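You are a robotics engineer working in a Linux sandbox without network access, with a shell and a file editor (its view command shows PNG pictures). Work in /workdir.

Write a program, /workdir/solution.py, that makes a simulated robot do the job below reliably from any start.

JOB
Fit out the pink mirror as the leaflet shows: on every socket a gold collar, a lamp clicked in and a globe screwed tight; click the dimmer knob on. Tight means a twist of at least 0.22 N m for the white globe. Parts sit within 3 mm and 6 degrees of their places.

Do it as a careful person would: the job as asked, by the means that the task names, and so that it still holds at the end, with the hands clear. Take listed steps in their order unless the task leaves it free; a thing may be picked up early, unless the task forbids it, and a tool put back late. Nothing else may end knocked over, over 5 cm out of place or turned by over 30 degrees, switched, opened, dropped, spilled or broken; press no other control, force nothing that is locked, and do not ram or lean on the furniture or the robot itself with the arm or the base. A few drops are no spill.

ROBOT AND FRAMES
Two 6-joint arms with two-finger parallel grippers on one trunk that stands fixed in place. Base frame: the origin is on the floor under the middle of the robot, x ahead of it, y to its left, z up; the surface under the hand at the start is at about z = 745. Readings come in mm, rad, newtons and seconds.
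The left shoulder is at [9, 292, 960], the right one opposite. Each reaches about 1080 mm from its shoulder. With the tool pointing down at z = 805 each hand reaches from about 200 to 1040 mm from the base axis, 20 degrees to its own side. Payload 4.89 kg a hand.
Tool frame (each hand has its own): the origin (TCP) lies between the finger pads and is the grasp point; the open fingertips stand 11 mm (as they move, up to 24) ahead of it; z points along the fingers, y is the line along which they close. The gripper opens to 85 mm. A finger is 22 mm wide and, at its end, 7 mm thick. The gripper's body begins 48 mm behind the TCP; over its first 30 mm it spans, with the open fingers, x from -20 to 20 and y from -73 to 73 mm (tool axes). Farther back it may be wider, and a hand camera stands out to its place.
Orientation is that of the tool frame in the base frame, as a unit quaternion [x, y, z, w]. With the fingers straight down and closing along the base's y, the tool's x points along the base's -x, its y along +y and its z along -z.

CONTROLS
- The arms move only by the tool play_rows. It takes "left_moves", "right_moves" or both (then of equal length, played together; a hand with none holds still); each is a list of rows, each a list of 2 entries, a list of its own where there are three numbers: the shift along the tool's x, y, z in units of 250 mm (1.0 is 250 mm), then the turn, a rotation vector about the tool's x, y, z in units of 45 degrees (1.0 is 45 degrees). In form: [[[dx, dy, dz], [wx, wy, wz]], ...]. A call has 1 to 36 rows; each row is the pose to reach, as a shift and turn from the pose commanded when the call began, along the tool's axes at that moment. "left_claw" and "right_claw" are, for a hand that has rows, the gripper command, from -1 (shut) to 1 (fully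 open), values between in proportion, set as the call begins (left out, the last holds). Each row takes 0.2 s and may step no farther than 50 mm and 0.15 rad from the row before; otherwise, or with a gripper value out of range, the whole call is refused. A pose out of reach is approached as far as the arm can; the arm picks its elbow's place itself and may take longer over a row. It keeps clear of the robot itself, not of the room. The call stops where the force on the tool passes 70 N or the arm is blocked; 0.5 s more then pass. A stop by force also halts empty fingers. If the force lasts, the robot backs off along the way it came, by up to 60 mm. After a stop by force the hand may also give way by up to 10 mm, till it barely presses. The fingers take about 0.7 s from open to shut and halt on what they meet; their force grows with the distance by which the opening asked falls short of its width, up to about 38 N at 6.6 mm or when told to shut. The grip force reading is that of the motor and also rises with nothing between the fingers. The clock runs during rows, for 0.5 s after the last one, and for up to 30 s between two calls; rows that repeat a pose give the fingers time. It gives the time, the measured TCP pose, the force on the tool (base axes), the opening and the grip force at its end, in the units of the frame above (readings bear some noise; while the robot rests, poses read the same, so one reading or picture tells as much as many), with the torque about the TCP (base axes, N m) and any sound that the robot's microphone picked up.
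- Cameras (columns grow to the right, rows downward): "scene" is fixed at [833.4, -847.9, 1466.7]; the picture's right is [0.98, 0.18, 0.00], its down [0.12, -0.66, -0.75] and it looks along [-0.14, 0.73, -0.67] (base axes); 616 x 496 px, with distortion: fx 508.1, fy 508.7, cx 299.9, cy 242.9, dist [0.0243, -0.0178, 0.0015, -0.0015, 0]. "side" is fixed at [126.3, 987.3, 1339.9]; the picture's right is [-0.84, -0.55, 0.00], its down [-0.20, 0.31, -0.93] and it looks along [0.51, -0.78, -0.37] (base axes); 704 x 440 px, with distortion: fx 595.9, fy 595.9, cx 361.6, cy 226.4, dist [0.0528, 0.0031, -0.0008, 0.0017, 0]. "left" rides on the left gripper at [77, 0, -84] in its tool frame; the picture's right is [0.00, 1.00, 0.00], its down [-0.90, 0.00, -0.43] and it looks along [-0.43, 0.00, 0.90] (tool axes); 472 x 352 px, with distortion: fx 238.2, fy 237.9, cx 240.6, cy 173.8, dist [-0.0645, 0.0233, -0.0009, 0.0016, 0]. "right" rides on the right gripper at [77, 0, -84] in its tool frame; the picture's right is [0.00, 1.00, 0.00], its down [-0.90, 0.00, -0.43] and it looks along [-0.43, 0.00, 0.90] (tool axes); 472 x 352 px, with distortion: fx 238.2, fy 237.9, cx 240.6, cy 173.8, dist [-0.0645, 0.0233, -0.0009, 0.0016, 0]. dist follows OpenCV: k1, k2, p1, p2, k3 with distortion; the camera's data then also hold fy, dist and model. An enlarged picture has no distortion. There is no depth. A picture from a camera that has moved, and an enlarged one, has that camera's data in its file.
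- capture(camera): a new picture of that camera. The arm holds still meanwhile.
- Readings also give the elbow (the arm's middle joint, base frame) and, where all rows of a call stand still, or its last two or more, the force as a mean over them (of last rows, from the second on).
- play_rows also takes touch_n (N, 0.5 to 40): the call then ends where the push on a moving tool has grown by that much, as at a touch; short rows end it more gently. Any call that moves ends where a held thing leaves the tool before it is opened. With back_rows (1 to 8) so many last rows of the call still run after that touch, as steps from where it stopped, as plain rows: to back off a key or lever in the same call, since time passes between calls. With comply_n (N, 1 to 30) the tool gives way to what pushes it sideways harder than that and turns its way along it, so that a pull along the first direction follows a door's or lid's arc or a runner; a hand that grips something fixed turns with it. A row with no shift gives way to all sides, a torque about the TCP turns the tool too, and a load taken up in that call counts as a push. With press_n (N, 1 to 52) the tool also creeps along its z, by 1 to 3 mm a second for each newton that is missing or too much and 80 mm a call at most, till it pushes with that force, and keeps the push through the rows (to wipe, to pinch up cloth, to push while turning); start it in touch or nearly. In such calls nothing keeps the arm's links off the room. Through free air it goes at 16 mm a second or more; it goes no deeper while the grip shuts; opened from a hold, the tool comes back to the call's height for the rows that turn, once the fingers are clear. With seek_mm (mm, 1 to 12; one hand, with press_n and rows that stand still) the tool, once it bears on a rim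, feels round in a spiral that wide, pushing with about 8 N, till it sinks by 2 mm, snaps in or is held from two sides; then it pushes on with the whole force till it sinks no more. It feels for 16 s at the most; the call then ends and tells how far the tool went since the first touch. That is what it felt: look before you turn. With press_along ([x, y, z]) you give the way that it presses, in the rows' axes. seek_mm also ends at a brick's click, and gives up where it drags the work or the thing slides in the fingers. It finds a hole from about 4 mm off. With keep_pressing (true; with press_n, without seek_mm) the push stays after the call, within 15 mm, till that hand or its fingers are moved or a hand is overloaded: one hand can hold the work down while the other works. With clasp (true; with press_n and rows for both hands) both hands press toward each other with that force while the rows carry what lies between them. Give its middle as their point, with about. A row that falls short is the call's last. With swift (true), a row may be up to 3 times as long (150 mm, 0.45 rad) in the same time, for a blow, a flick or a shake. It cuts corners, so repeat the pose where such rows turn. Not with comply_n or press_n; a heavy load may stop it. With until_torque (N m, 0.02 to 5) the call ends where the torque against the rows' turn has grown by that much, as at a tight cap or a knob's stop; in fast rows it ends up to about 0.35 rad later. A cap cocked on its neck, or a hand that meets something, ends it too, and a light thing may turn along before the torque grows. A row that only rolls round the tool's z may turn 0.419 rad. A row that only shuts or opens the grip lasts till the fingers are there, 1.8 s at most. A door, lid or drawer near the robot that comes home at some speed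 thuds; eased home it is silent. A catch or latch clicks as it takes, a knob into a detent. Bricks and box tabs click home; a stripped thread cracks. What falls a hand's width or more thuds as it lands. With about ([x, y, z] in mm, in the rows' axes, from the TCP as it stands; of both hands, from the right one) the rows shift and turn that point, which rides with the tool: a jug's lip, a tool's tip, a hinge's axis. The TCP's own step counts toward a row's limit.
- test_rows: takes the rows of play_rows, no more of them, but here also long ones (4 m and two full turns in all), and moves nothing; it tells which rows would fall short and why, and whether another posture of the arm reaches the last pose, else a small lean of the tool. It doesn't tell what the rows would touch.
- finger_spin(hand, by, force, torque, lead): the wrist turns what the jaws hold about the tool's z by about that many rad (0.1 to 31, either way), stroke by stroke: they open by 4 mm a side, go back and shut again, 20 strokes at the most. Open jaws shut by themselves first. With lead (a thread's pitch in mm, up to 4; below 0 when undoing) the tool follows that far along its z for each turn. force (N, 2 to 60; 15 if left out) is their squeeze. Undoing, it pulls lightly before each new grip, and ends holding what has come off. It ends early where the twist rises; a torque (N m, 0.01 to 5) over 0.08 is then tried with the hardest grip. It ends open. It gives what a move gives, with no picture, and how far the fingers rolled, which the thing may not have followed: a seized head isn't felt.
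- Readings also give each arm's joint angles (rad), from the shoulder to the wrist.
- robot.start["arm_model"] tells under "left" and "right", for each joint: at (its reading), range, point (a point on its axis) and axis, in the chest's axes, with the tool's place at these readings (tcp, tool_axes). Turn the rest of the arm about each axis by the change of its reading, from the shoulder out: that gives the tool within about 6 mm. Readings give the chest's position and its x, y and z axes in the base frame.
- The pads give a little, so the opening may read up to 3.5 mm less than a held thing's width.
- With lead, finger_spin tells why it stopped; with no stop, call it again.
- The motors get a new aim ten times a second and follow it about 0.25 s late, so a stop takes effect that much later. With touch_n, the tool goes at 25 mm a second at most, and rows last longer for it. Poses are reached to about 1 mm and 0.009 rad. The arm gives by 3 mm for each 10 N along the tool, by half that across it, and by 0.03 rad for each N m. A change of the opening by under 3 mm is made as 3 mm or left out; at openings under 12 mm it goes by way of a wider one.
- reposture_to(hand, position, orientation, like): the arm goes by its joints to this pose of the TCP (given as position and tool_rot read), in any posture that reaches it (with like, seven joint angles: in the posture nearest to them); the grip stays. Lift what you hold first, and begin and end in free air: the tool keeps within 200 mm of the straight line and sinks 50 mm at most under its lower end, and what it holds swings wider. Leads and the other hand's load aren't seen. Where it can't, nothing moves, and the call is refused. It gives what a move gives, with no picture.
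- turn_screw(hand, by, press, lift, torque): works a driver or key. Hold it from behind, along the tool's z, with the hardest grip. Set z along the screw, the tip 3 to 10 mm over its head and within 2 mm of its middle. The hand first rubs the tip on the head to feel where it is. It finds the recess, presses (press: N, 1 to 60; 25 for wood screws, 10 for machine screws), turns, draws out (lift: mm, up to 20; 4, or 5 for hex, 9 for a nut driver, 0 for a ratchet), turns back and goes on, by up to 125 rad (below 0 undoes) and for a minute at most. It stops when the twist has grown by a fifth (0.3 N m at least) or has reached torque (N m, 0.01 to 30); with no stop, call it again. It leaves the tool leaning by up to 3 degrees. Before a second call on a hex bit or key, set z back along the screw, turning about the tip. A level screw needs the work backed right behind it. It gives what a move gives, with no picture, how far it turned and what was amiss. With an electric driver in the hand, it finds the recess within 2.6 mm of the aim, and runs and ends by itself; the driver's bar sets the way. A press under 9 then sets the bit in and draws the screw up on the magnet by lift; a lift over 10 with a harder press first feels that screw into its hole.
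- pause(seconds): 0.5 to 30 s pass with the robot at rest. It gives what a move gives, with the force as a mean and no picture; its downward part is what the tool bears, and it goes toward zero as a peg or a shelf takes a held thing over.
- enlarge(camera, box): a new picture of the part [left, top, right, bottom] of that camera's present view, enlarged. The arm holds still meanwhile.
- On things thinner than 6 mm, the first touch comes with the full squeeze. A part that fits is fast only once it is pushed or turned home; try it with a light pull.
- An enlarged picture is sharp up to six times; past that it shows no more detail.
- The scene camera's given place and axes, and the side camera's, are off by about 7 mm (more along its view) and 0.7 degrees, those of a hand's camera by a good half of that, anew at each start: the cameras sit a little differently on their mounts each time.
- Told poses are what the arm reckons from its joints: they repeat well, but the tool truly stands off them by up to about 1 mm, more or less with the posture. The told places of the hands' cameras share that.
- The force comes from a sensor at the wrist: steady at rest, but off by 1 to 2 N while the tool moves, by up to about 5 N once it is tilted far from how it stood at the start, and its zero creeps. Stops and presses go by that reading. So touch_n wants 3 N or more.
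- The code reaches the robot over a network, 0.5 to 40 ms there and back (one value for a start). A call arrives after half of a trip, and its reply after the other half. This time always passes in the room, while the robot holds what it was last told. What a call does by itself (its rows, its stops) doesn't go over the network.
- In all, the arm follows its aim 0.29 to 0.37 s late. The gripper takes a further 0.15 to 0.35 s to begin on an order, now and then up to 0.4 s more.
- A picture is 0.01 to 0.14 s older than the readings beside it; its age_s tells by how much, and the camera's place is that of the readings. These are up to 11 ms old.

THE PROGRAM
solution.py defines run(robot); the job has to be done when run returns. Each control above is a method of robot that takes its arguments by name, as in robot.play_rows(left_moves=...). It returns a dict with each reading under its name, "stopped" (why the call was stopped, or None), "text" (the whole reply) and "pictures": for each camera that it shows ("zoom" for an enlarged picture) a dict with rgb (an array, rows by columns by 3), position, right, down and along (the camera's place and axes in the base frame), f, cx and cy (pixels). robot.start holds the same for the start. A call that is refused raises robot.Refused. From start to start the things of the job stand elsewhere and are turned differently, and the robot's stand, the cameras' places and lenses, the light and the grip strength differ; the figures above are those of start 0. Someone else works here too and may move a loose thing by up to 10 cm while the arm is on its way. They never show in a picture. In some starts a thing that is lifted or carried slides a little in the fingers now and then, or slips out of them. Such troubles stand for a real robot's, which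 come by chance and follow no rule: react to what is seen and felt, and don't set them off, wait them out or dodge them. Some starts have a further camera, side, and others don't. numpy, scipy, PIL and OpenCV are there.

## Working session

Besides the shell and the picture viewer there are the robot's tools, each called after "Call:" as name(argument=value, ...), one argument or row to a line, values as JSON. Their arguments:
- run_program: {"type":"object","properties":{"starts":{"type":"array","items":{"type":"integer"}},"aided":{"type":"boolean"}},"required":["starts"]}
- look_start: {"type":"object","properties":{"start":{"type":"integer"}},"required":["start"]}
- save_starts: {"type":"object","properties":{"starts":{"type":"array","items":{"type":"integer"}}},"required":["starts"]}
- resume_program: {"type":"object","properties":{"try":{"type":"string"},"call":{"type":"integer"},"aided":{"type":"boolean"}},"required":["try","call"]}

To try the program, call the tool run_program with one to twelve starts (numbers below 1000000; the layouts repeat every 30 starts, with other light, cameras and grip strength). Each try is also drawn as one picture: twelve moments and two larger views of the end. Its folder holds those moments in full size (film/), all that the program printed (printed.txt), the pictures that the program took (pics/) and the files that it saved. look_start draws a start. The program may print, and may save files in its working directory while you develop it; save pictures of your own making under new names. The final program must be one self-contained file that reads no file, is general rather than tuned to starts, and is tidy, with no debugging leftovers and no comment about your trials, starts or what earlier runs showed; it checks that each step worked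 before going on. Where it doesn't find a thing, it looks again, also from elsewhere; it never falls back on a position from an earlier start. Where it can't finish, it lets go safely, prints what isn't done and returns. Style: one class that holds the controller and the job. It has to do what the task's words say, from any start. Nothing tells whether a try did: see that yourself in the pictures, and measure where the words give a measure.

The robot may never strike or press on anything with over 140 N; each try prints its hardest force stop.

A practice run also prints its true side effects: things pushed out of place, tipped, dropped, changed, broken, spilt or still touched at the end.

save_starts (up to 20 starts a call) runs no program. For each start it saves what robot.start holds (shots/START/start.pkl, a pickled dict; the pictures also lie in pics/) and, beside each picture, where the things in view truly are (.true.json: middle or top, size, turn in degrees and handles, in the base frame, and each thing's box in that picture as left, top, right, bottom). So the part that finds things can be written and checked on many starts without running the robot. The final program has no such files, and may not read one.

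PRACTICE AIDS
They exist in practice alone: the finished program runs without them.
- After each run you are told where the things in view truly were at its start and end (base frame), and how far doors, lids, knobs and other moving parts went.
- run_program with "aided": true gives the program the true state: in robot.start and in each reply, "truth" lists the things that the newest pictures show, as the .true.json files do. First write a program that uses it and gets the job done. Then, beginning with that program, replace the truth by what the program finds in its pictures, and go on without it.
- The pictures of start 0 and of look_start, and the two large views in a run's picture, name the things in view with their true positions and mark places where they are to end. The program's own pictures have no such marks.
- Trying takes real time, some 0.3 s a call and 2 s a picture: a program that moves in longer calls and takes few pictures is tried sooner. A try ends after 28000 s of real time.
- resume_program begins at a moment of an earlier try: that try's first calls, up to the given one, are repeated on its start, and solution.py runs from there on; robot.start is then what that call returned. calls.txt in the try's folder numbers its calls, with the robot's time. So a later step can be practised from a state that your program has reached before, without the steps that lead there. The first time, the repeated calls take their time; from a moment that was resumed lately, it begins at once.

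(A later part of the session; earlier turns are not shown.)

```bash
cd /workdir && cat src/a_head.py
```

```text
"""Fit out the pink vanity mirror: six collars, six lamps, six globes, then the knob.

Things are found by fitting their known outlines to pictures from the hand cameras. A part that
stands is picked from above and fitted by the same hand. One that lies is picked by one hand and
passed to the other, which then holds it along its axis. One that is out of reach, or lies
awkwardly, is first set down on a free spot.

Lengths are in mm and angles in rad. A pose is a record of a place p and a matrix of axes R.
"""
from functools import lru_cache
from types import SimpleNamespace as Record

import cv2
import numpy as np
from scipy import ndimage
from scipy.optimize import least_squares
from scipy.spatial.transform import Rotation

HANDS = ("left", "right")
OTHER = {"left": "right", "right": "left"}
SIDE = {"left": 1.0, "right": -1.0}
UP = np.array([0.0, 0.0, 1.0])
BACK = np.array([-1.0, 0.0, 0.0])

# Heights over the top of the mat.
TABLE, FACE, SOCKET_TOP, TRAVEL = -9.0, 30.0, 50.0, 156.0
# In the mirror's axes: the tops of the six sockets and of the dimmer's shaft.
POSTS = np.array([(x, y, SOCKET_TOP) for x in (78, 0, -78) for y in (115, -115)] + [(-85, 0, 42)])
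# The posts that each kind of part goes on, in the leaflet's order.
PLACES = {"collar": range(6), "lamp": range(6), "globe": range(6), "knob": [6]}
# The height of each part's origin when it is just clear of its place, and when it is home.
CLEAR = {"collar": 54.0, "lamp": 61.0, "globe": 82.0, "knob": 46.0}
HOME = {"collar": 30.0, "lamp": 50.0, "globe": 39.3, "knob": 31.0}
PITCH = 2.0  # of the globes' thread, which is three turns long
TIGHT = 0.35  # N m, safely over the 0.22 that is asked for
WRIST = 2.85  # how far the wrist is rolled to either side
CLASH = 24.0  # a grip that costs more than this would touch something
ELBOW_ROOM = 415.0  # a hand takes nothing that lies nearer than this to the other arm's foot


# ---------------------------------------------------------------- geometry

def unit(v):
    v = np.asarray(v, float)
    return v / np.maximum(np.linalg.norm(v, axis=-1, keepdims=True), 1e-9)


def rot(vector):
    return Rotation.from_rotvec(vector).as_matrix()


def rotvec(matrix):
    return Rotation.from_matrix(matrix).as_rotvec()


def spin(by):
    return rot(UP * by)


def angle(a, b):
    return np.arccos(np.clip(unit(a) @ unit(b), -1, 1))


def swing(a, b):
    """The shortest rotation vector that takes direction a to direction b."""
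    return unit(np.cross(a, b)) * angle(a, b)


def frame(z, x):
    """Axes with this z, and with x as near to the given one as can be."""
    z = unit(z)
    y = unit(np.cross(z, x))
    return np.column_stack([np.cross(y, z), y, z])


def heading(yaw):
    return np.stack([np.cos(yaw), np.sin(yaw), 0 * yaw], -1)


def bearing(v):
    return np.arctan2(v[1], v[0])


def wrapped(turn, period):
    """The smallest turn that differs from this one by whole periods."""
    return (turn + period / 2) % period - period / 2


def apart(a, b):
    """Distance as seen from above."""
    return np.linalg.norm(np.asarray(a)[..., :2] - np.asarray(b)[..., :2], axis=-1)


def at_height(point, height):
    return np.r_[point[:2], height]


def turns(count):
    return np.arange(count) * 2 * np.pi / count


def circle(radius, height, count):
    return heading(turns(count)) * radius + UP * height


def lattice(xs, ys, z=0.0):
    x, y = np.meshgrid(xs, ys, indexing="ij")
    return np.stack([x, y, np.full(x.shape, z)], -1).astype(float)


def square(half, count):
    return lattice(*[np.linspace(-half, half, count)] * 2)


def placed(pose, local):
    """A point given in the axes of a pose, in the axes that the pose is given in."""
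    return pose.p + local @ pose.R.T


def compose(outer, inner):
    return Record(p=placed(outer, inner.p), R=outer.R @ inner.R)


def relative(outer, pose):
    return Record(p=(pose.p - outer.p) @ outer.R, R=outer.R.T @ pose.R)


def shifted(pose, by):
    return Record(p=pose.p + by, R=pose.R)


def altered(record, **changes):
    return Record(**{**vars(record), **changes})


def within(points, plate, margin=0.0):
    """Whether the points lie over a rectangular plate (p, R, half sizes)."""
    local = (points - plate.p) @ plate.R
    return (np.abs(local[..., :2]) < plate.half + margin).all(-1)


# ---------------------------------------------------------------- shapes

def rectangle(x0, x1, y0, y1, z):
    corners = [(x0, y0, z), (x1, y0, z), (x1, y1, z), (x0, y1, z)]
    return list(zip(corners, corners[1:] + corners[:1]))


def model(gap, rings=(), drums=(), ball=None, block=None, lines=(), bore=0.0, core=0.0, tint=None,
          **facts):
    """A rigid shape round its z axis, with sample points this gap apart on its edges.

    rings are (height, radius), drums (bottom, top, radius), ball (height, radius), block
    (bottom, top, half length, half width) and lines pairs of end points.
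    """
    lines = list(lines)
    if block:
        low, high, a, b = block
        bottom, top = rectangle(-a, a, -b, b, low), rectangle(-a, a, -b, b, high)
        lines += bottom + top + [(u[0], v[0]) for u, v in zip(bottom, top)]
    points, tangents = [np.zeros((0, 3))], [np.zeros((0, 3))]
    for height, radius in rings:
        ring = circle(radius, height, int(2 * np.pi * radius / gap))
        points.append(ring)
        tangents.append(unit(np.cross(UP, ring)))
    for start, end in np.array(lines, float):
        count = int(2 * np.linalg.norm(end - start) / gap) + 1
        points.append(start + np.outer((np.arange(count) + 0.5) / count, end - start))
        tangents.append(np.tile(unit(end - start), (count, 1)))
    walls = [(height, radius, side) for low, high, radius in drums
             for height in np.arange(low + gap / 4, high, gap / 2) for side in (1, -1)]
    return Record(points=np.vstack(points), tangents=np.vstack(tangents), drums=drums, ball=ball,
                  walls=np.reshape(walls, (-1, 3)), block=block, bore=bore, core=core, tint=tint,
                  **facts)


def inside(shape, points, slack):
    """Whether the points lie deeper than the slack inside a shape."""
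    x, y, height = np.moveaxis(points, -1, 0)
    radius = np.hypot(x, y)
    hit = np.zeros(height.shape, bool)
    for low, high, outer in shape.drums:
        hit |= ((height > low + slack) & (height < high - slack) & (radius < outer - slack)
                & (radius >= shape.bore))
    if shape.ball:
        hit |= np.hypot(radius, height - shape.ball[0]) < shape.ball[1] - slack
    if shape.block:
        low, high, a, b = shape.block
        hit |= ((height > low + slack) & (height < high - slack) & (np.abs(x) < a - slack)
                & (np.abs(y) < b - slack))
    return hit


def outline(shape, eyes):
    """Edge points, their tangents and which of them show, for each eye in the shape's axes."""
    height, radius, side = shape.walls.T
    across = np.maximum(np.hypot(eyes[:, :1], eyes[:, 1:2]), radius)
    grazing = heading(np.arctan2(eyes[:, 1:2], eyes[:, :1]) + side * np.arccos(radius / across))
    points = [np.tile(shape.points, (len(eyes), 1, 1)),
              grazing * radius[:, None] + UP * height[:, None]]
    tangents = [np.tile(shape.tangents, (len(eyes), 1, 1)), 0 * grazing + UP]
    steps, slack = np.array([0, 1, 2.5, 5, 8, 12, 18, 26]), 0.15
    if shape.ball:
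        centre, radius = UP * shape.ball[0], shape.ball[1]
        sight = eyes[:, None] - centre
        sine = radius / np.linalg.norm(sight, axis=-1, keepdims=True)
        sight = unit(sight)
        u = unit(np.cross(sight, [0.8, 0.55, 0.25]))
        spokes = np.cos(turns(48))[:, None] * u + np.sin(turns(48))[:, None] * np.cross(sight, u)
        points.append(centre + radius * (spokes * np.sqrt(1 - sine ** 2) + sight * sine))
        tangents.append(np.cross(sight, spokes))
        slack = slack - 0.08 * steps  # an edge that barely shows behind the ball is no use
    points = np.concatenate(points, 1)
    sight_lines = points[:, :, None] + unit(eyes[:, None] - points)[:, :, None] * steps[:, None]
    return points, np.concatenate(tangents, 1), ~inside(shape, sight_lines, slack).any(-1)


def skin(shape):
    """Points all over a shape's surface."""
    drums, parts = list(shape.drums), []
    if shape.ball:
        centre, radius = shape.ball
        drums += [(centre + radius * np.cos(a), centre + radius * np.cos(a), radius * np.sin(a))
                  for a in np.arange(0.05, np.pi, 1.2 / radius)]
    for low, high, radius in drums:
        parts += [circle(radius, z, int(6 * radius) + 1) for z in np.arange(low, high + 0.5)]
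        parts += [circle(r, z, int(6 * r) + 1) for z in (low, high) if high > low
                  for r in np.arange(shape.bore, radius)]
    if shape.block:
        _, high, a, b = shape.block
        parts.append(lattice(np.arange(-a, a + 0.5), np.arange(-b, b + 0.5), high).reshape(-1, 3))
    return np.vstack(parts)


# A part's origin is the middle of the face that it sits on. core is the height of the point by
# which it is spotted, spots are points that show its tint, and poses are the ways that it rests
# as (tilt of its axis in degrees, number of headings to try, height of the core). The odd poses
# can only be told from two views. The holders are the blocks in which the lamps come.
LAMP_BODY = dict(rings=[(0, 7.5), (10, 7.5), (25.2, 6.8), (27, 5)],
                 drums=[(0, 10, 7.5), (10, 25.2, 6.8)], core=18.0, spots=circle(4, 23, 6))
SHAPES = {
    "collar": model(3.0, rings=[(9, 20.5), (9, 12.7), (0, 20.5)], drums=[(0, 9, 20.5)], bore=11.5,
                    core=6.0, tint="gold", spots=circle(16.5, 9, 10),
                    poses=[(0, 1, 6)], odd_poses=[(20, 8, 7)]),
    "lamp": model(2.0, **LAMP_BODY, tint="yellow", poses=[(93, 16, 7), (0, 1, 30)],
                  odd_poses=[(120, 12, 7), (65, 12, 12)]),
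    "globe": model(3.0, rings=[(0, 15.3), (0, 11.5)], drums=[(0, 15, 15.3)], ball=(30.5, 22.5),
                   core=30.5, tint="white", spots=circle(10, 30.5, 6),
                   poses=[(82, 18, 22), (0, 1, 30.5)]),
    "knob": model(2.5, rings=[(0, 12.5), (15.8, 12.5), (16.8, 11.5)], drums=[(0, 15.8, 12.5)],
                  core=8.0, tint="black", spots=circle(7, 8, 6),
                  poses=[(0, 1, 8), (28, 12, 9)], odd_poses=[(90, 12, 12.5)]),
    "holder": model(4.0, block=(0, 12, 9, 11), core=10.0, tint="brown",
                    spots=lattice([-7, 7], [-9, 0, 9], 12).reshape(-1, 3), poses=[(0, 4, 10)]),
}
# Close to the fingers, shadows and highlights spoil a part's tint.
UNTINTED = {kind: altered(shape, tint=None) for kind, shape in SHAPES.items()}
BALL = model(3.0, ball=(30.5, 22.5), core=30.5)
BLADED_LAMP = model(2.0, **LAMP_BODY, block=(-8, 0, 5, 1.4))
SOCKET = model(1.5, rings=[(0, 9.8), (-1, 10.7)], drums=[(-8, -1, 10.7)], tint="white",
               lines=2 * rectangle(-1.92, 1.92, -5.4, 5.4, 0), spots=circle(7.5, 0, 8))
LAMP_ON_SOCKET = model(2.0, rings=LAMP_BODY["rings"] + [(0, 9.8), (-1, 10.7)],
                       drums=LAMP_BODY["drums"] + [(-8, -1, 10.7)], core=10.0, tint="yellow",
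                       spots=LAMP_BODY["spots"])
SHAFT = model(0.8, rings=[(0, 2), (-1, 3)], drums=[(-11, -1, 3)])
GLASS = model(12.0, lines=rectangle(-58, 100, -82, 82, FACE + 2))

SKINS = {kind: skin(shape) for kind, shape in SHAPES.items()}
SKINS["lamp"] = np.vstack([SKINS["lamp"]] + [circle(4, -depth, 20) for depth in range(9)])
STUMP = skin(model(2.0, drums=[(-1, 0, 11)]))
STANDING = {"collar": 0.1, "lamp": 0.4, "knob": 0.15}  # seen tilts that mean upright
RADIUS = {"collar": 20.5, "lamp": 7.5, "globe": 22.5, "knob": 12.5, "holder": 10.0}


def core_of(pose, shape):
    return placed(pose, UP * shape.core)


def overlap(a, b):
    """Whether two finds lie so near each other that they must be the same thing."""
    if {a.kind, b.kind} == {"lamp", "holder"}:
        return False
    return any(apart(one.core, point) < RADIUS[other.kind] + 2 for one, other in ((a, b), (b, a))
               for point in (other.core, 0.4 * other.core + 0.6 * other.p))


# ---------------------------------------------------------------- grips

def nearer_hand(point):
    return "left" if point[1] > 0 else "right"


def fingertip(width):
    """How far the fingertips stand ahead of the TCP at this opening."""
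    return np.interp(width, [15, 30, 45, 60, 85], [24.3, 23.6, 22.1, 19.0, 10.9])


def finger_corners(width, side):
    profile = ((-0.7, 0.5), (8, 0.5), (15, -6), (-0.7, -50), (15, -50))
    return np.array([(x, side * (width / 2 + y), fingertip(width) + z)
                     for x in (-11.5, 11.5) for y, z in profile])


@lru_cache(maxsize=None)
def hand_outline(width, opening):
    """Points on the side of the hand that leads, as it shuts from an opening to a width."""
    tip, pad = fingertip(width), np.linspace(-11, 11, 7)
    parts = [lattice(pad, np.linspace(width / 2 + 1, opening / 2 + 7.5, 6), tip),
             lattice(pad, opening / 2 + np.array([4, 10.5, 14]), fingertip(opening) - 5),
             lattice([-11, 11], opening / 2 + np.array([0, 7, 14]), tip - 20),
             lattice([-14, 0, 14], opening / 2 + np.array([18, 25, 33]), tip - 40),
             lattice([-20, 0, 20], [0, 20, 40, 60, 73], -48),
             lattice([-58, 60, 80, 105], [0, 24], -60),
             lattice([-60, 0, 60], [0, 60], -150)]
    half = np.vstack([points.reshape(-1, 3) for points in parts])
    return np.vstack([half, half * [1, -1, 1]])


def ways_to_grip(kind, axis):
    """Every grip worth weighing for a part whose axis points this way.

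    A grip's use is "fit" if the part can go onto the mirror as held, "pass" if the other hand can
    take it over along its axis, and "shift" if it only serves to move the part elsewhere. Its
    offset leads from the part's origin to the TCP.
    """
    grips = []

    def add(use, R, point, width, depths, cost):
        """Add grips whose fingertips go these depths past a point of the part."""
        lean = np.degrees(angle(R[:, 2], -UP))
        for shallower, depth in enumerate(depths):
            for play, tightness in ((13, 0), (6, 2)):
                grips.append(Record(use=use, R=R, width=width, opening=width + play,
                                    offset=point + R[:, 2] * (depth - fingertip(width)),
                                    cost=cost + 0.06 * lean + 2 * shallower ** 2 + tightness))

    leans = [rot([0, lean, 0]) for lean in np.radians([0, 12, -12, 24, -24, 36, -36])]
    if axis[2] > 0.75:
        width, depths = {"collar": (41, (-1.3, -3, -4.5)), "knob": (25, (-3, -6, -9)),
                         "lamp": (13.5, (-13,)), "globe": (44, (-17.8,))}[kind]
        height = max(0, -depths[0] - 3)
        for direction in heading(turns(24)):
            add("fit", frame(-axis, direction), 0 * axis, width, depths, 0)
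            for lean in leans[:5]:
                R = frame(-UP, direction) @ lean
                if abs(R[:, 1] @ axis) < 0.15 and kind != "lamp":
                    add("shift", R, axis * height, width, np.add(depths, height), 1)
        return grips
    width, depths, heights, skews = {
        "collar": (41, (8, 4), (4.5,), (0,)), "knob": (25, (10, 6), (-5, 8), (0,)),
        "lamp": (15, (6.2, 4.7, 3.4), (0, 6, 12, 20, 27, -5), (0, 10, -10)),
        "globe": (44, (14, 9, 5), (30.5,), (0, 12, -12, 24, -24, 35, -35))}[kind]
    for skew in skews:
        for way in (-1, 1):
            for lean in leans:
                R = spin(np.radians(skew)) @ frame(-UP, way * axis) @ lean
                spread = np.degrees(angle(R[:, 2], -axis))
                passes = kind != "collar" and way < 0 and 80 < spread < 122 and abs(skew) < 30
                for height in heights:
                    add("pass" if passes and height == heights[0] else "shift", R, axis * height,
                        width, depths, 0.06 * abs(skew) + 0.08 * abs(spread - 94))
    if kind == "lamp" and abs(axis[2]) < 0.3:
        for way in (-1, 1):
            R = frame(-UP, way * np.cross(UP, axis))
            for aside in (0, 6, -6):
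                add("shift", R, axis * 9.5 + R[:, 0] * aside, 35, depths[:2], 3 + abs(aside) / 6)
    return grips


# ---------------------------------------------------------------- pictures

def place_camera(picture, mount):
    """The camera of a picture, corrected for how it sits on its mount (shift and turn)."""
    u, _, vt = np.linalg.svd(np.column_stack([picture[k] for k in ("right", "down", "along")]))
    return Record(eye=np.asarray(picture["position"]) + u @ vt @ mount[:3],
                  axes=u @ vt @ rot(mount[3:]), focus=picture["f"],
                  centre=np.array([picture["cx"], picture["cy"]]), picture=picture)


def table_colour(picture):
    """The colour of the plain, light surfaces that fill most of a wide picture."""
    rgb = picture["rgb"].reshape(-1, 3) + 1.0
    light = rgb[rgb.sum(1) > np.median(rgb.sum(1))]
    return np.median(light / light[:, 1:2], 0) * np.median(light[:, 1])


def develop(view, white):
    """Add to a view the masks of its tints and its edge field (doubled-angle gradient)."""
    blur = np.interp(view.focus, [400, 1400], [0.9, 1.3])
    rgb = cv2.GaussianBlur((view.picture["rgb"] / white).astype(np.float32), (0, 0), blur)
    total = rgb.sum(-1) + 0.1
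    red, yellow = (rgb[..., 0] - rgb[..., 1]) / total, (rgb[..., 1] - rgb[..., 2]) / total
    masks = dict(gold=(yellow > 0.12) | ((yellow > 0.04) & (total > 3.8)),
                 yellow=yellow > 0.19,
                 brown=(yellow > 0.04) & (yellow < 0.15) & (red > 0.03) & (total < 3.8),
                 pink=(red > 0.05) & (yellow < 0.03),
                 blue=red + yellow < -0.08,
                 white=(np.abs(red) < 0.04) & (np.abs(yellow) < 0.045) & (total > 1.2),
                 black=(red + yellow > -0.1) & (yellow < 0.05) & (red < 0.04) & (total < 1.7))
    view.tints = {name: mask.astype(np.float32) for name, mask in masks.items()}
    gx, gy = (cv2.Sobel(np.sqrt(rgb), cv2.CV_32F, *order) for order in ((1, 0), (0, 1)))
    noise = 8 * np.median((gx * gx + gy * gy).sum(-1)) + 0.003
    view.edges = np.dstack([(gx * gx - gy * gy).sum(-1), (2 * gx * gy).sum(-1)]) / noise
    view.clear = np.pad(np.ones(np.subtract(total.shape, 6), np.uint8), 3)
    return view


def project(view, points):
    local = (points - view.eye) @ view.axes
    return local[..., :2] / np.maximum(local[..., 2:], 1.0) * view.focus + view.centre


def sample(image, pixels, kind=cv2.INTER_LINEAR):
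    grid = pixels.reshape(len(pixels), -1, 2).astype(np.float32)
    return cv2.remap(image, grid, None, kind).reshape(pixels.shape[:-1] + image.shape[2:])


def shows(view, points):
    """Whether the points lie in the picture and are not masked out."""
    return sample(view.clear, project(view, points), cv2.INTER_NEAREST) > 0


def mask_out(view, corners):
    """Rule out the part of a view that the body with these corners covers."""
    if ((corners - view.eye) @ view.axes[:, 2] > 20).all():
        cv2.fillConvexPoly(view.clear, cv2.convexHull(project(view, corners).astype(np.int32)), 0)


def mosaic(views, points, tint):
    """The share of the views in which each point has this tint."""
    shown = [shows(view, points) for view in views]
    tinted = [sample(view.tints[tint], project(view, points)) for view in views]
    return (np.multiply(tinted, shown).sum(0) / np.maximum(sum(shown), 1)).astype(np.float32)


def edge_evidence(view, pixels, along, kind=cv2.INTER_LINEAR):
    """0 to 1: how clearly an edge runs through the pixels in the direction along."""
    field = sample(view.edges, pixels, kind)
    x, y = np.moveaxis(unit(along), -1, 0)
    energy = 2 * (field[..., 0] * (y * y - x * x) - field[..., 1] * 2 * x * y)
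    energy = np.maximum(energy - np.hypot(field[..., 0], field[..., 1]), 0)
    return energy / (energy + 1)


def roundness(view, centres, radius):
    """How much of the outline of a ball at each centre the picture shows."""
    sight = unit(centres - view.eye)[:, :, None]
    u = unit(np.cross(sight, [1, 0, 0]))
    spokes = np.cos(turns(20))[:, None] * u + np.sin(turns(20))[:, None] * np.cross(sight, u)
    rim = centres[:, :, None] + spokes * radius
    along = project(view, rim + np.cross(sight, spokes)) - project(view, rim)
    return np.max([edge_evidence(view, project(view, rim + spokes * slack), along)
                   for slack in (-1.2, 0, 1.2)], 0).mean(-1)


def spot(kind, view, ground, step):
    """Points of a lattice over the ground at which a thing of this kind seems to lie."""
    shape = SHAPES[kind]
    points = ground + UP * shape.poses[0][2]
    tint = mosaic([view], points, shape.tint)
    radius = apart(square(12 * step, 25), UP)
    inner, outer, needed = {"collar": (12, 20, 0.55), "lamp": (0, 5.5, 0.45), "globe": (0, 16, 0.8),
                            "knob": (0, 10, 0.8), "holder": (0, 9, 0.55)}[kind]
    patch = (radius >= inner) & (radius <= outer)
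    response = cv2.filter2D(tint, -1, patch / patch.sum(), borderType=cv2.BORDER_CONSTANT)
    likely = response > needed
    if kind == "globe":
        response = roundness(view, points, shape.ball[1])
        likely &= response > 0.3
    response = ndimage.gaussian_filter(response, 0.6 if kind == "globe" else 1.5)
    peaks = likely & (response == ndimage.maximum_filter(response, int(1.6 * outer / step) | 1))
    return points[peaks][np.argsort(-response[peaks])]


def scatter(pose, shifts, rotations=((0, 0, 0),), pivot=0.0):
    """Guesses round a pose: every shift with every turn about the point at this height."""
    pivots = np.repeat(placed(pose, UP * pivot) + np.reshape(shifts, (-1, 3)), len(rotations), 0)
    axes = np.tile(rot(rotations) @ pose.R, (np.size(shifts) // 3, 1, 1))
    return pivots - axes[:, :, 2] * pivot, axes


def guesses(shape, poses, locate):
    """Guesses for these ways to rest; locate gives the core's place from its height."""
    places, axes = [], []
    for tilt, count, height in poses:
        for yaw in turns(count) / (2 if shape.block else 1):
            axes.append(spin(yaw) @ rot([0, np.radians(tilt), 0]))
            places.append(locate(height) - axes[-1][:, 2] * shape.core)
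    return np.array(places), np.array(axes)


def edges_near(shape, view, p, R, steps):
    """For each pose and outline point: the edges that lie these steps across the outline, how
    the point moves across it as the pose shifts and turns, and whether the view shows it."""
    local, tangent, visible = outline(shape, np.einsum("bij,bi->bj", R, view.eye - p))
    arm, tangent = local @ R.transpose(0, 2, 1), tangent @ R.transpose(0, 2, 1)
    points = arm + p[:, None]
    normal = unit(np.cross(tangent, points - view.eye))
    pixels = project(view, points)[:, :, None]
    along = project(view, points + tangent)[:, :, None] - pixels
    across = project(view, points + normal)[:, :, None] - pixels
    evidence = edge_evidence(view, pixels + across * steps[:, None], along, cv2.INTER_CUBIC)
    middle = evidence[..., 1:-1]
    crest = (middle >= evidence[..., :-2]) & (middle > evidence[..., 2:])
    seen = visible & shows(view, points)
    jacobian = np.concatenate([normal, np.cross(arm, normal)], -1)
    return middle * crest * seen[..., None], jacobian, seen


FLAT = (0.02, 0.02, 1e4, 1e7, 1e7, 2)  # a hold that keeps a thing level and at its height


def fit(shape, views, p, R, reaches, hold=(0.02, 0.02, 0.02, 2, 2, 2)):
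    """Pull guessed poses onto the pictures' edges and return the best, with its quality (0 to 1).

    reaches are the search widths of the rounds, each of which keeps the best third of the
    guesses; hold is how stiffly each guess keeps its place along and about x, y and z.
    """
    moved = np.zeros((len(p), 6))
    for reach in reaches:
        pixel = min(np.linalg.norm(p[0] - view.eye) / view.focus for view in views)
        reach = max(reach, 2 * pixel)
        steps = np.linspace(-reach, reach, 2 * int(np.clip(reach / pixel, 7, 20)) + 1)
        per_view = [edges_near(shape, view, p, R, steps) for view in views]
        peaks, jacobian, seen = (np.concatenate(each, 1) for each in zip(*per_view))
        change = np.zeros((len(p), 6, 1))
        for width in (0.6, 0.45, 0.35, 0.3):
            pull = peaks * np.exp(-0.5 * ((steps[1:-1] - jacobian @ change) / (width * reach)) ** 2)
            target = (pull @ steps[1:-1] / (pull.sum(-1) + 1e-6))[..., None]
            weighted = (jacobian * pull.max(-1, keepdims=True)).transpose(0, 2, 1)
            change = np.linalg.solve(weighted @ jacobian + np.diag(hold),
                                     weighted @ target - (moved * hold)[..., None])
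        moved = moved + change[..., 0]
        p, R = p + change[:, :3, 0], rot(change[:, 3:, 0]) @ R
        quality = pull.max(-1).sum(1) / np.maximum(seen.sum(1), 20)
        if shape.tint:
            spots = p[:, None] + shape.spots @ R.transpose(0, 2, 1)
            quality *= np.minimum(1, 0.2 + mosaic(views, spots, shape.tint).mean(1))
        best = np.argsort(-(quality - 0.25) * seen.sum(1))[:len(p) // 3 + 1]
        p, R, moved, quality = p[best], R[best], moved[best], quality[best]
    return Record(p=p[0], R=R[0], quality=quality[0])


def closure(shape, views, pose):
    """How well the weaker sides of a fitted outline show, from 0 to 1."""
    sums, counts = np.zeros(8), np.zeros(8)
    for view in views:
        eye = (view.eye - pose.p) @ pose.R
        local, tangent, visible = (each[0] for each in outline(shape, eye[None]))
        points = placed(pose, local)
        pixels, keep = project(view, points), visible & shows(view, points)
        along = project(view, points + tangent @ pose.R.T) - pixels
        across = unit(along[:, ::-1] * [1, -1])
        evidence = np.max([edge_evidence(view, pixels + across * slack, along)
                           for slack in (-1, 0, 1)], 0)
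        spokes = pixels - project(view, core_of(pose, shape))
        sectors = np.floor(bearing(spokes.T) * 4 / np.pi).astype(int) % 8
        sums += np.bincount(sectors[keep], evidence[keep], 8)
        counts += np.bincount(sectors[keep], minlength=8)
    return np.sort(sums / np.maximum(counts, 1))[1:5].mean()
```

```bash
cd /workdir && cat src/b_job.py
```

```text
class MirrorFitter:
    """Drives both arms through the job. A step that goes wrong raises RuntimeError."""

    def __init__(self, robot):
        self.robot = robot
        self.now = dict(robot.start)  # the newest readings
        self.arms = {hand: self.read_arm(hand) for hand in HANDS}
        self.aim = {hand: self.pose(hand) for hand in HANDS}  # the commanded poses
        self.held = {hand: None for hand in HANDS}  # each held part's pose in its tool's axes
        self.level = 745.0 - TABLE  # the top of the mat, until it has been felt
        self.mat = self.mirror = None
        self.things = []  # what lies loose on the table
        self.fitted = {kind: set() for kind in PLACES}
        self.slack_globes = set()
        self.nudges = []  # from where and which way things have been pushed
        self.searches = self.mishaps = self.pulls = 0

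    # ------------------------------------------------------------ arms

    def read_arm(self, hand):
        """The arm's joints in the base frame, and its camera's place and lens."""
        told, picture = self.now["arm_model"][hand], self.now["pictures"][hand]
        chest = Record(p=np.array(self.now["chest position"]), R=np.array(self.now["chest axes"]).T)
        tool = Record(p=np.array(told["tcp"]), R=np.array(told["tool_axes"]).T)
        camera = place_camera(picture, np.zeros(6))
        return Record(rest=np.array(told["at"]), limits=np.array(told["range"]),
                      pivots=placed(chest, np.array(told["point"])),
                      axes=np.array(told["axis"]) @ chest.R.T, tool=compose(chest, tool),
                      sense=np.sign(np.dot(told["axis"][6], told["tool_axes"][2])),
                      camera=relative(self.pose(hand), Record(p=camera.eye, R=camera.axes)),
                      lens=camera, mount=np.zeros(6), white=table_colour(picture))

    def call(self, control, **arguments):
        reply = getattr(self.robot, control)(**arguments)
        self.now.update(reply)
        return reply

    def pose(self, hand):
        return Record(p=np.array(self.now[hand + "_position"], float),
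                      R=Rotation.from_quat(self.now[hand + "_tool_rot"]).as_matrix())

    def width(self, hand):
        return self.now[hand + "_width"]

    def foot(self, hand):
        return self.arms[hand].pivots[0]

    def outward(self, hand, point):
        """The level direction from the arm's foot to a point."""
        return unit((point - self.foot(hand)) * [1, 1, 0])

    def joints(self, hand, p, R):
        """The joint angles for a pose of the TCP, or None if it lies out of reach."""
        arm, foot = self.arms[hand], self.foot(hand)
        change = np.zeros(7)
        change[0] = arm.axes[0, 2] * (bearing(p - foot) - bearing(arm.tool.p - foot))
        for _ in range(25):
            link, axes, pivots = Record(p=np.zeros(3), R=np.eye(3)), [], []
            for axis, pivot, turn in zip(arm.axes, arm.pivots, rot(arm.axes * change[:, None])):
                axes.append(link.R @ axis)
                pivots.append(placed(link, pivot))
                link = compose(link, Record(p=pivot - turn @ pivot, R=turn))
            tool, axes = compose(link, arm.tool), np.array(axes[:6])
            error = np.r_[(p - tool.p) / 300, R[:, 2] - tool.R[:, 2]]
            if np.linalg.norm(error) < 2e-3:
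                q = arm.rest + change
                q[6] = wrapped(q[6] + rotvec(tool.R.T @ R)[2] * arm.sense, 2 * np.pi)
                room = np.minimum(q - arm.limits[:, 0], arm.limits[:, 1] - q)
                return q if q[3] > 0.17 and room.min() >= 0 and room[6] > 0.06 else None
            jacobian = np.hstack([np.cross(axes, tool.p - pivots[:6]) / 300,
                                  np.cross(axes, tool.R[:, 2])])
            step = np.linalg.solve(jacobian @ jacobian.T + 1e-3 * np.eye(6), jacobian @ error)
            change[:6] += step / max(1, 2 * np.abs(step).max())
        return None

    def reaches(self, hand, p, R):
        return self.joints(hand, p, R) is not None

    def nearest(self, hand, p, R):
        """This pose, drawn toward the arm's foot as far as its reach and the leaflet demand."""
        for back in (0, 4, 8, 14, 20, 26, 33, 42, 60, 90, 130, 170, 210, 260):
            pose = Record(p=p - self.outward(hand, p) * back, R=R)
            blocked = self.mat and self.in_leaflet(placed(pose, hand_outline(0, 0)), 10).any()
            if not blocked and self.reaches(hand, pose.p, R):
                return pose
        return Record(p=p, R=R)

    def downward(self, hand, point, yaw=0.0):
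        """Fingers down, with the camera toward the arm's foot or turned from there by yaw."""
        return frame(-UP, -spin(yaw) @ self.outward(hand, point))

    def play(self, hand, poses, opening=None, **options):
        """Send the tool through these poses, one row each, and return the last reply."""
        if opening is not None:
            options[hand + "_claw"] = float(np.clip(opening / 42.5 - 1, -1, 1))
        while poses:
            rows, turned, last = [], 0.0, self.aim[hand]
            for pose in poses[:36]:
                turned += np.linalg.norm(rotvec(last.R.T @ pose.R))
                if turned > 3.05:  # a row can't tell more than half a turn
                    break
                row, last = relative(self.aim[hand], pose), pose
                rows.append([(row.p / 250).tolist(), (rotvec(row.R) * 4 / np.pi).tolist()])
            reply = self.call("play_rows", **{hand + "_moves": rows}, **options)
            poses, self.aim[hand] = poses[len(rows):], last
            if reply["stopped"]:
                self.aim[hand] = self.pose(hand)
                break
        return reply

    def move(self, hand, *goals, opening=None, rest=0, **options):
        """Go through free air in straight legs, rolling the way that the wrist allows."""
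        off = relative(self.aim[hand], self.pose(hand))
        if np.linalg.norm(off.p) > 3 or np.linalg.norm(rotvec(off.R)) > 0.02:
            self.aim[hand] = self.pose(hand)
        last, wrist, poses = self.aim[hand], self.now[hand + "_joint angles"][6], []
        sense = self.arms[hand].sense
        for goal in goals:
            shift, tilt = goal.p - last.p, swing(last.R[:, 2], goal.R[:, 2])
            roll = rotvec((rot(tilt) @ last.R).T @ goal.R)[2]
            q = self.joints(hand, goal.p, goal.R)
            if q is not None:
                roll += 2 * np.pi * round((sense * (q[6] - wrist) - roll) / (2 * np.pi))
                wrist = q[6]
            turn = np.hypot(roll, np.linalg.norm(tilt))
            count = int(max(np.linalg.norm(shift) / 48, turn / 0.145)) + 1
            poses += [Record(p=last.p + shift * u, R=rot(tilt * u) @ last.R @ spin(roll * u))
                      for u in np.arange(1, count + 1) / count]
            last = goal
        reply = self.play(hand, poses + poses[-1:] * rest, opening, **options)
        if reply["stopped"]:
            raise RuntimeError(f"the {hand} hand was stopped: {reply['stopped']}")
        if np.linalg.norm(self.pose(hand).p - last.p) > 15:
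            raise RuntimeError(f"the {hand} hand fell short of its goal")

    def settle(self, hand, *goals, **options):
        """Go to a pose, then take out the error that the arm is left with if that is large."""
        self.move(hand, *goals, rest=2, **options)
        error = relative(self.pose(hand), goals[-1])
        if np.linalg.norm(error.p) > 1 or np.linalg.norm(rotvec(error.R)) > 0.015:
            self.play(hand, [compose(self.aim[hand], error)] * 2)

    def slide(self, hand, shift, step=15.0, **options):
        """Shift the tool in a straight line, in rows of at most this step."""
        count = int(np.linalg.norm(shift) / step) + 1
        poses = [shifted(self.aim[hand], shift * k / count) for k in range(1, count + 1)]
        return self.play(hand, poses, **options)

    def feel(self, hand, goal, step=5.0):
        """Take the TCP gently toward a point, and tell whether it touched something on the way."""
        return bool(self.slide(hand, goal - self.pose(hand).p, step, touch_n=5)["stopped"])

    def set_grip(self, hand, opening):
        self.play(hand, [self.aim[hand]], opening)

    def route(self, hand, goal):
        """Way points to a pose: up, across clear of the leaflet, and down."""
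        here, height = self.aim[hand], self.level + TRAVEL
        ends = [shifted(end, UP * max(0, height - end.p[2])) for end in (here, goal)]
        camera_path = np.linspace(ends[0].p, ends[1].p, 12) + UP * 60
        if self.mat and self.in_leaflet(camera_path, 115).any():
            beyond = [max(0, relative(self.mat, end).p[0] - self.mat.half[0]) for end in ends]
            ends[1:1] = [shifted(end, -self.mat.R[:, 0] * by) for end, by in zip(ends, beyond)]
        points, last = [], here
        for end in [self.nearest(hand, end.p, end.R) for end in ends]:
            if np.linalg.norm(end.p - last.p) > 1 and np.linalg.norm(end.p - goal.p) > 1:
                points.append(end)
            last = end
        return points + [goal]

    def park(self, hand):
        aside = np.array([450.0, 740 * SIDE[hand], self.level + TRAVEL + 50])
        if apart(self.aim[hand].p, aside) > 20:
            self.move(hand, *self.route(hand, Record(p=aside, R=self.downward(hand, aside))))

    def travel(self, hand, goal, opening=None, rest=0):
        """Take one hand to a pose, with the other one out of its way."""
        self.park(OTHER[hand])
        self.move(hand, *self.route(hand, goal), opening=opening, rest=rest)

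    # ------------------------------------------------------------ looking

    def look(self, hand, point=None, half=None):
        """A view from the hand's camera of half mm to either side of a point, or of everything."""
        arm = self.arms[hand]
        size = np.array(arm.lens.picture["rgb"].shape[1::-1])
        box = np.r_[0, 0, size]
        if point is not None:
            camera = compose(self.pose(hand), arm.camera)
            local = (point - camera.p) @ camera.R
            scale = arm.lens.focus / local[2]
            span = size * np.clip(half * scale / size[0], 1 / 12, 1 / 2)
            middle = np.clip(local[:2] * scale + arm.lens.centre, span, size - span)
            box = np.r_[middle - span, middle + span]
        reply = self.robot.enlarge(camera=hand, box=[int(round(edge)) for edge in box])
        view = develop(place_camera(reply["pictures"]["zoom"], arm.mount), arm.white)
        other = self.pose(OTHER[hand])
        nearer = np.sign((view.eye - other.p) @ other.R[:, 1])
        for owner, side in ((hand, 1), (hand, -1), (OTHER[hand], nearer)):
            mask_out(view, placed(self.pose(owner), finger_corners(self.width(owner), side)))
        return view

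    def look_down(self, hand, point, height, half, yaw=0.0, aside=0.0, back=0.0):
        """Bring the camera to a height over a point and view it."""
        R = self.downward(hand, point, yaw)
        eye = point + R @ [0.21 * height + back, aside, -height]
        self.travel(hand, self.nearest(hand, eye - R @ self.arms[hand].camera.p, R),
                    None if self.held[hand] else 85, rest=2)
        return self.look(hand, point, half)

    def variation(self):
        """A turn that changes with each mishap, so that a second look differs from the first."""
        return (0.0, 0.5, -0.5)[self.mishaps % 3]

    # ------------------------------------------------------------ the mat and the mirror

    def floor(self, points, margin=0.0):
        """The height of the table, the mat or the mirror's face under the points."""
        return self.level + np.where(within(points, self.mirror, margin), FACE,
                                     np.where(within(points, self.mat, margin), 0, TABLE))

    def in_leaflet(self, points, margin=0.0):
        """Whether the points lie in or behind the leaflet that leans at the back of the mat."""
        local = (points - self.mat.p) @ self.mat.R
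        depth = local[..., 0] - self.mat.half[0] - 8 + margin
        return (((depth > 0.5 * (local[..., 2] - TABLE)) & (np.abs(local[..., 1]) < 208 + margin))
                | (depth > 190))

    def post(self, place):
        return Record(p=placed(self.mirror, POSTS[place]), R=self.mirror.R)

    def seat(self, kind, point):
        """The pose of a part that is home on the post at this point."""
        return Record(p=at_height(point, self.level + HOME[kind]), R=self.mirror.R)

    def fixtures(self):
        """Points on each of the posts and the parts that have been fitted to them."""
        posts = [self.post(place).p for place in range(len(POSTS))]
        return ([top + STUMP for top in posts[:6]] + [posts[6] + 0.3 * STUMP]
                + [placed(self.seat(kind, posts[place]), SKINS[kind])
                   for kind, places in self.fitted.items() for place in places])

    def find_mat(self, views):
        """Lay a rectangle round the large blue patches of the table."""
        step = 2.0
        ground = lattice(np.arange(250, 1150, step), np.arange(-750, 750, step), self.level)
        blue = ndimage.binary_opening(mosaic(views, ground, "blue") > 0.4, iterations=2)
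        labels, count = ndimage.label(blue)
        sizes = np.bincount(labels[blue], minlength=count + 1)
        if sizes.sum() * step ** 2 < 40000:
            raise RuntimeError("the mat is not in view")
        points = ground[sizes[labels] > 0.15 * sizes.max()][:, :2].astype(np.float32)
        centre, sides, degrees = cv2.minAreaRect(points)
        yaw = np.radians(degrees) + (np.pi / 2 if sides[0] > sides[1] else 0)
        self.mat = Record(p=np.r_[centre, self.level], R=spin(wrapped(yaw, np.pi)),
                          half=np.sort(sides) / 2 + step / 2)

    def find_mirror(self, views):
        """Match the pink frame over the whole mat, then fit the edge of the glass."""
        step, half = 4.0, np.array([112.5, 145.0])
        ground = self.mat.p + lattice(np.arange(-440, 360, step), np.arange(-480, 480, step))
        pink = mosaic(views, ground + UP * FACE, "pink") * ~self.in_leaflet(ground)
        patch, matches = square(50 * step, 101), []
        for yaw in turns(90):
            body = Record(p=np.zeros(3), R=spin(yaw), half=half)
            glass = Record(p=body.R[:, 0] * 21, R=body.R, half=np.array([81, 84]))
            band = within(patch, body) & ~within(patch, glass)
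            template = (1.7 * band - 0.7 * within(patch, body, 25)).astype(np.float32)
            match = cv2.matchTemplate(pink, template, cv2.TM_CCORR)
            row, column = np.unravel_index(match.argmax(), match.shape)
            matches.append(Record(p=ground[row + 50, column + 50], R=body.R,
                                  quality=match.max() / band.sum()))
        best = max(matches, key=lambda each: each.quality)
        if best.quality < 0.35:
            raise RuntimeError("the mirror is not in view")
        tried = scatter(best, square(7, 3), np.outer([-0.04, 0, 0.04], UP))
        seen = fit(GLASS, views, *tried, (8, 4, 2), FLAT)
        self.mirror = Record(p=seen.p, R=seen.R, half=half)

    def relocate_mirror(self, hand):
        self.find_mirror([self.look_down(hand, self.mirror.p + UP * FACE, 300, 300, aside=aside)
                          for aside in (-50, 50)])
        self.things = [thing for thing in self.things if not within(thing.core, self.mirror)]

    def get_bearings(self):
        """Find the mat and the mirror from high over the front of the table."""
        for x, lean in ((430, 0.26), (520, 0.1), (380, 0.4)):
            R, views = frame([np.sin(lean), 0, -np.cos(lean)], BACK), []
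            for hand in HANDS:
                high = np.array([x, 230 * SIDE[hand], self.level + 330])
                self.move(hand, Record(p=high, R=R), opening=85)
            for hand in HANDS:
                self.arms[hand].white = table_colour(self.look(hand).picture)
                views.append(self.look(hand))
            try:
                self.find_mat(views)
                self.find_mirror(views)
                return views
            except RuntimeError as trouble:
                print(f"Looking again: {trouble}")
        raise RuntimeError("the mirror was not found")

    def touch_level(self, hand, place):
        """Learn the mat's height, as this arm reckons it, by a touch on the top of a socket."""
        top = self.post(place).p
        self.travel(hand, Record(p=top + UP * (fingertip(0) + 18), R=self.downward(hand, top)), 0)
        touched = self.feel(hand, top + UP * (fingertip(0) - 14), 3)
        level = self.pose(hand).p[2] - fingertip(0) - SOCKET_TOP
        self.move(hand, shifted(self.aim[hand], UP * 30))
        if not touched or abs(level - self.level) > 8:
            raise RuntimeError("the socket was not felt where it was seen")
        self.level = self.mat.p[2] = self.mirror.p[2] = level

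    def remounted(self, hand, view):
        """The view with its camera placed by the newest estimate of the mount."""
        return altered(view, **vars(place_camera(view.picture, self.arms[hand].mount)))

    def adjust_camera(self, hand, views, doubt):
        """Find the camera's mount and the mirror's place that best explain views of sockets."""
        arm, sightings = self.arms[hand], []
        for place, view in views:
            view = self.remounted(hand, view)
            seen = fit(SOCKET, [view], *scatter(self.post(place), square(doubt, 7)),
                       (doubt / 3, doubt / 6, doubt / 12), FLAT)
            if seen.quality > 0.25:
                sightings.append((place, view.picture, project(view, seen.p)))
        if len(sightings) < 7:
            raise RuntimeError("too few sockets were seen")

        def mirror_for(x):
            return altered(self.mirror, p=self.mirror.p + np.r_[x[6:8], 0],
                           R=spin(x[8]) @ self.mirror.R)

        def misses(x):
            errors = []
            for place, picture, pixel in sightings:
                view, top = place_camera(picture, x[:6]), placed(mirror_for(x), POSTS[place])
                scale = np.linalg.norm(top - view.eye) / view.focus
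                errors.append((project(view, top) - pixel) * scale)
            return np.r_[np.ravel(errors), x[:3] / 30, x[3:6] * 15]

        found = least_squares(misses, np.r_[arm.mount, 0, 0, 0], loss="soft_l1", f_scale=0.3,
                              x_scale=[1, 1, 1, 0.005, 0.005, 0.005, 1, 1, 0.005])
        if np.median(np.abs(found.fun)) > 0.5:
            raise RuntimeError("the views of the sockets disagree")
        arm.mount, self.mirror = found.x[:6], mirror_for(found.x)

    def calibrate(self, hand):
        """Work out how the camera sits on its mount from views of the sockets at several turns."""
        arm, views = self.arms[hand], []
        places = sorted(range(6), key=lambda place: apart(self.post(place).p, self.foot(hand)))[:4]
        middle = np.mean([self.post(place).p for place in places[:2]], 0)
        for yaw, height in ((-1.7, 106), (0, 196), (0, 106), (1.7, 106)):
            R = self.downward(hand, middle, yaw + self.variation())
            self.travel(hand, self.nearest(hand, middle + R @ [-10, 0, -height], R), 85, rest=3)
            camera = compose(self.pose(hand), arm.camera)
            for place in places:
                local = relative(camera, self.post(place)).p
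                if abs(local[0]) < 0.8 * local[2] and -0.6 < local[1] / local[2] < 0.3:
                    views.append((place, self.look(hand, self.post(place).p, 35)))
        self.adjust_camera(hand, views, 12)
        self.touch_level(hand, places[0])
        self.adjust_camera(hand, views, 4)

    def prepare(self):
        """Find the mirror, calibrate both cameras on it and list the loose things."""
        views = self.get_bearings()
        for hand in HANDS:
            self.calibrate(hand)
        self.find_mat([self.remounted(hand, view) for hand, view in zip(HANDS, views)])
        for hand, centre in self.patches():
            self.scan(hand, centre)

    # ------------------------------------------------------------ loose things

    def globe_poses(self, core):
        """The ways in which a globe with its ball here can have its neck's rim on the ground."""
        if core[2] > self.floor(core, 12) + 28.5:
            return [(0, 1, 0)]
        rim = np.array([SHAPES["globe"].core, 15.3])
        floors = self.floor(core + circle(30, 0, 12))
        heights = core[2] - np.unique(np.linspace(floors.min(), floors.max(), 3))
        tilts = bearing(rim) + np.arccos(np.clip(heights / np.linalg.norm(rim), -1, 1))
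        return [(np.degrees(tilt), 60, 0) for tilt in tilts]

    def recognise(self, kind, views, eye, point):
        """The pose that best suits a thing of this kind, seen from an eye in line with a point."""
        shape, floor, reaches = SHAPES[kind], self.floor(point), (5, 3, 1.5, 0.8)

        def on_sight_line(height):
            return eye + (point - eye) * (floor + height - eye[2]) / (point - eye)[2]

        def resting(hold):
            return fit(shape, views, *guesses(shape, shape.poses, on_sight_line), reaches, hold)

        if kind == "holder":
            thing = resting(FLAT)
        elif len(views) == 1:
            thing = resting((0.02, 0.02, 1, 2e4, 2e4, 2))
        elif kind == "globe":
            tried = guesses(BALL, [(0, 1, height) for height in (13, 22, 31)], on_sight_line)
            core = core_of(fit(BALL, views, *tried, reaches), BALL)
            thing = fit(shape, views, *guesses(shape, self.globe_poses(core), lambda height: core),
                        reaches[1:], (0.02, 0.02, 0.02, 3e3, 3e3, 2))
        else:
            poses = shape.poses + shape.odd_poses
            first = fit(shape, views, *guesses(shape, poses, on_sight_line), reaches)
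            core = core_of(first, shape)
            thing = fit(shape, views, *guesses(shape, poses, lambda height: core), reaches[1:])
            if first.quality > thing.quality + 0.03:
                thing = first
            if kind != "knob":
                level = resting((0.02, 0.02, 300, 2e4, 2e4, 2))
                thing = level if level.quality > max(0.3, thing.quality - 0.13) else thing
            if angle(thing.R[:, 2], UP) < STANDING[kind]:
                thing = altered(thing, p=core_of(thing, shape) - UP * shape.core, R=np.eye(3))
        return altered(thing, kind=kind, core=core_of(thing, shape), failures=0)

    def lies_loose(self, thing, views):
        """Whether a find is well in view and rests where a loose thing can."""
        rim = thing.core + circle(RADIUS[thing.kind], 0, 6)
        gap = placed(thing, SKINS[thing.kind][::7])[:, 2].min() - self.floor(thing.core, 20)
        return (any(shows(view, rim).sum() >= 5 for view in views) and -50 < gap < 28
                and thing.core[2] > self.floor(thing.core, -12) - 1
                and not self.in_leaflet(thing.core, 5))

    def find_things(self, kind, views, ground, step):
        """The loose things of a kind that the views show over a lattice of the ground."""
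        tried, found = [], []
        for view in views:
            for point in spot(kind, view, ground, step):
                if (self.in_leaflet(point, 5)
                        or any(apart(point, old) < 0.7 * RADIUS[kind] for old in tried)):
                    continue
                tried.append(point)
                thing = self.recognise(kind, views, view.eye, point)
                if (thing.quality > 0.3 and closure(SHAPES[kind], views, thing) > 0.55
                        and self.lies_loose(thing, views)):
                    found.append(thing)
        return found

    def take_stock(self, views, centre, half):
        """Bring the list of loose things up to date from some views, and return what they show."""
        step, seen = 2.0, []
        ground = centre * [1, 1, 0] + lattice(*[np.arange(-half, half, step)] * 2)
        ground[..., 2] = ndimage.gaussian_filter(self.floor(ground), 4)
        for body in self.fixtures():
            for view in views:
                mask_out(view, body[::5])
        found = [thing for kind in SHAPES for thing in self.find_things(kind, views, ground, step)]
        for thing in sorted(found, key=lambda thing: -thing.quality):
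            if not any(overlap(thing, other) for other in seen):
                seen.append(thing)
        unseen = []
        for old in self.things:
            same = [thing for thing in seen if overlap(thing, old)]
            for thing in same:
                thing.failures = max(thing.failures, old.failures)
            if not same and (old.kind == "holder" or apart(old.core, centre) > 30):
                unseen.append(old)
        self.things = seen + unseen
        return seen

    def patches(self, shift=0.0):
        """The hands and the middles of the patches in which the table is looked over."""
        back = self.mat.half[0] + shift
        return [(hand, placed(self.mat, np.array([back + x, SIDE[hand] * (y + 1.5 * shift), 0])))
                for hand in HANDS[::-1]
                for y, xs in ((160, (-390, -190, 0)), (460, (0, -190, -390))) for x in xs]

    def scan(self, hand, centre, yaw=0.0):
        self.take_stock([self.look_down(hand, centre, 330, 200, yaw)], centre, 260)

    def loose(self, kind):
        return [thing for thing in self.things if thing.kind == kind]

    def vacant(self, kind):
        """The places that still lack this kind of part."""
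        return [place for place in PLACES[kind] if place not in self.fitted[kind]]

    def search(self, kind, near):
        """Look the table over, outward from a point, until enough parts of a kind are known.

        Each search looks from other places than the one before.
        """
        self.searches += 1
        shift, yaw = ((0, 0.0), (-95, 0.7), (45, -0.7))[self.searches % 3]
        patches = sorted(self.patches(shift), key=lambda patch: apart(patch[1], near))
        for hand, centre in [(nearer_hand(near), at_height(near, self.level))] + patches:
            self.scan(hand, centre, yaw)
            if sum(thing.failures < 3 for thing in self.loose(kind)) >= len(self.vacant(kind)):
                return

    def close_up(self, hand, thing):
        """What lies round a thing, as measured in near views. A slender lamp takes a third view."""
        point = at_height(thing.core, self.floor(thing.core))
        offsets = [(-45, 0), (45, 0)] + [(0, 70)] * (thing.kind == "lamp")
        views = [self.look_down(hand, point, 245, 105, self.variation(), aside, back)
                 for aside, back in offsets]
        return self.take_stock(views, point, 120)
```

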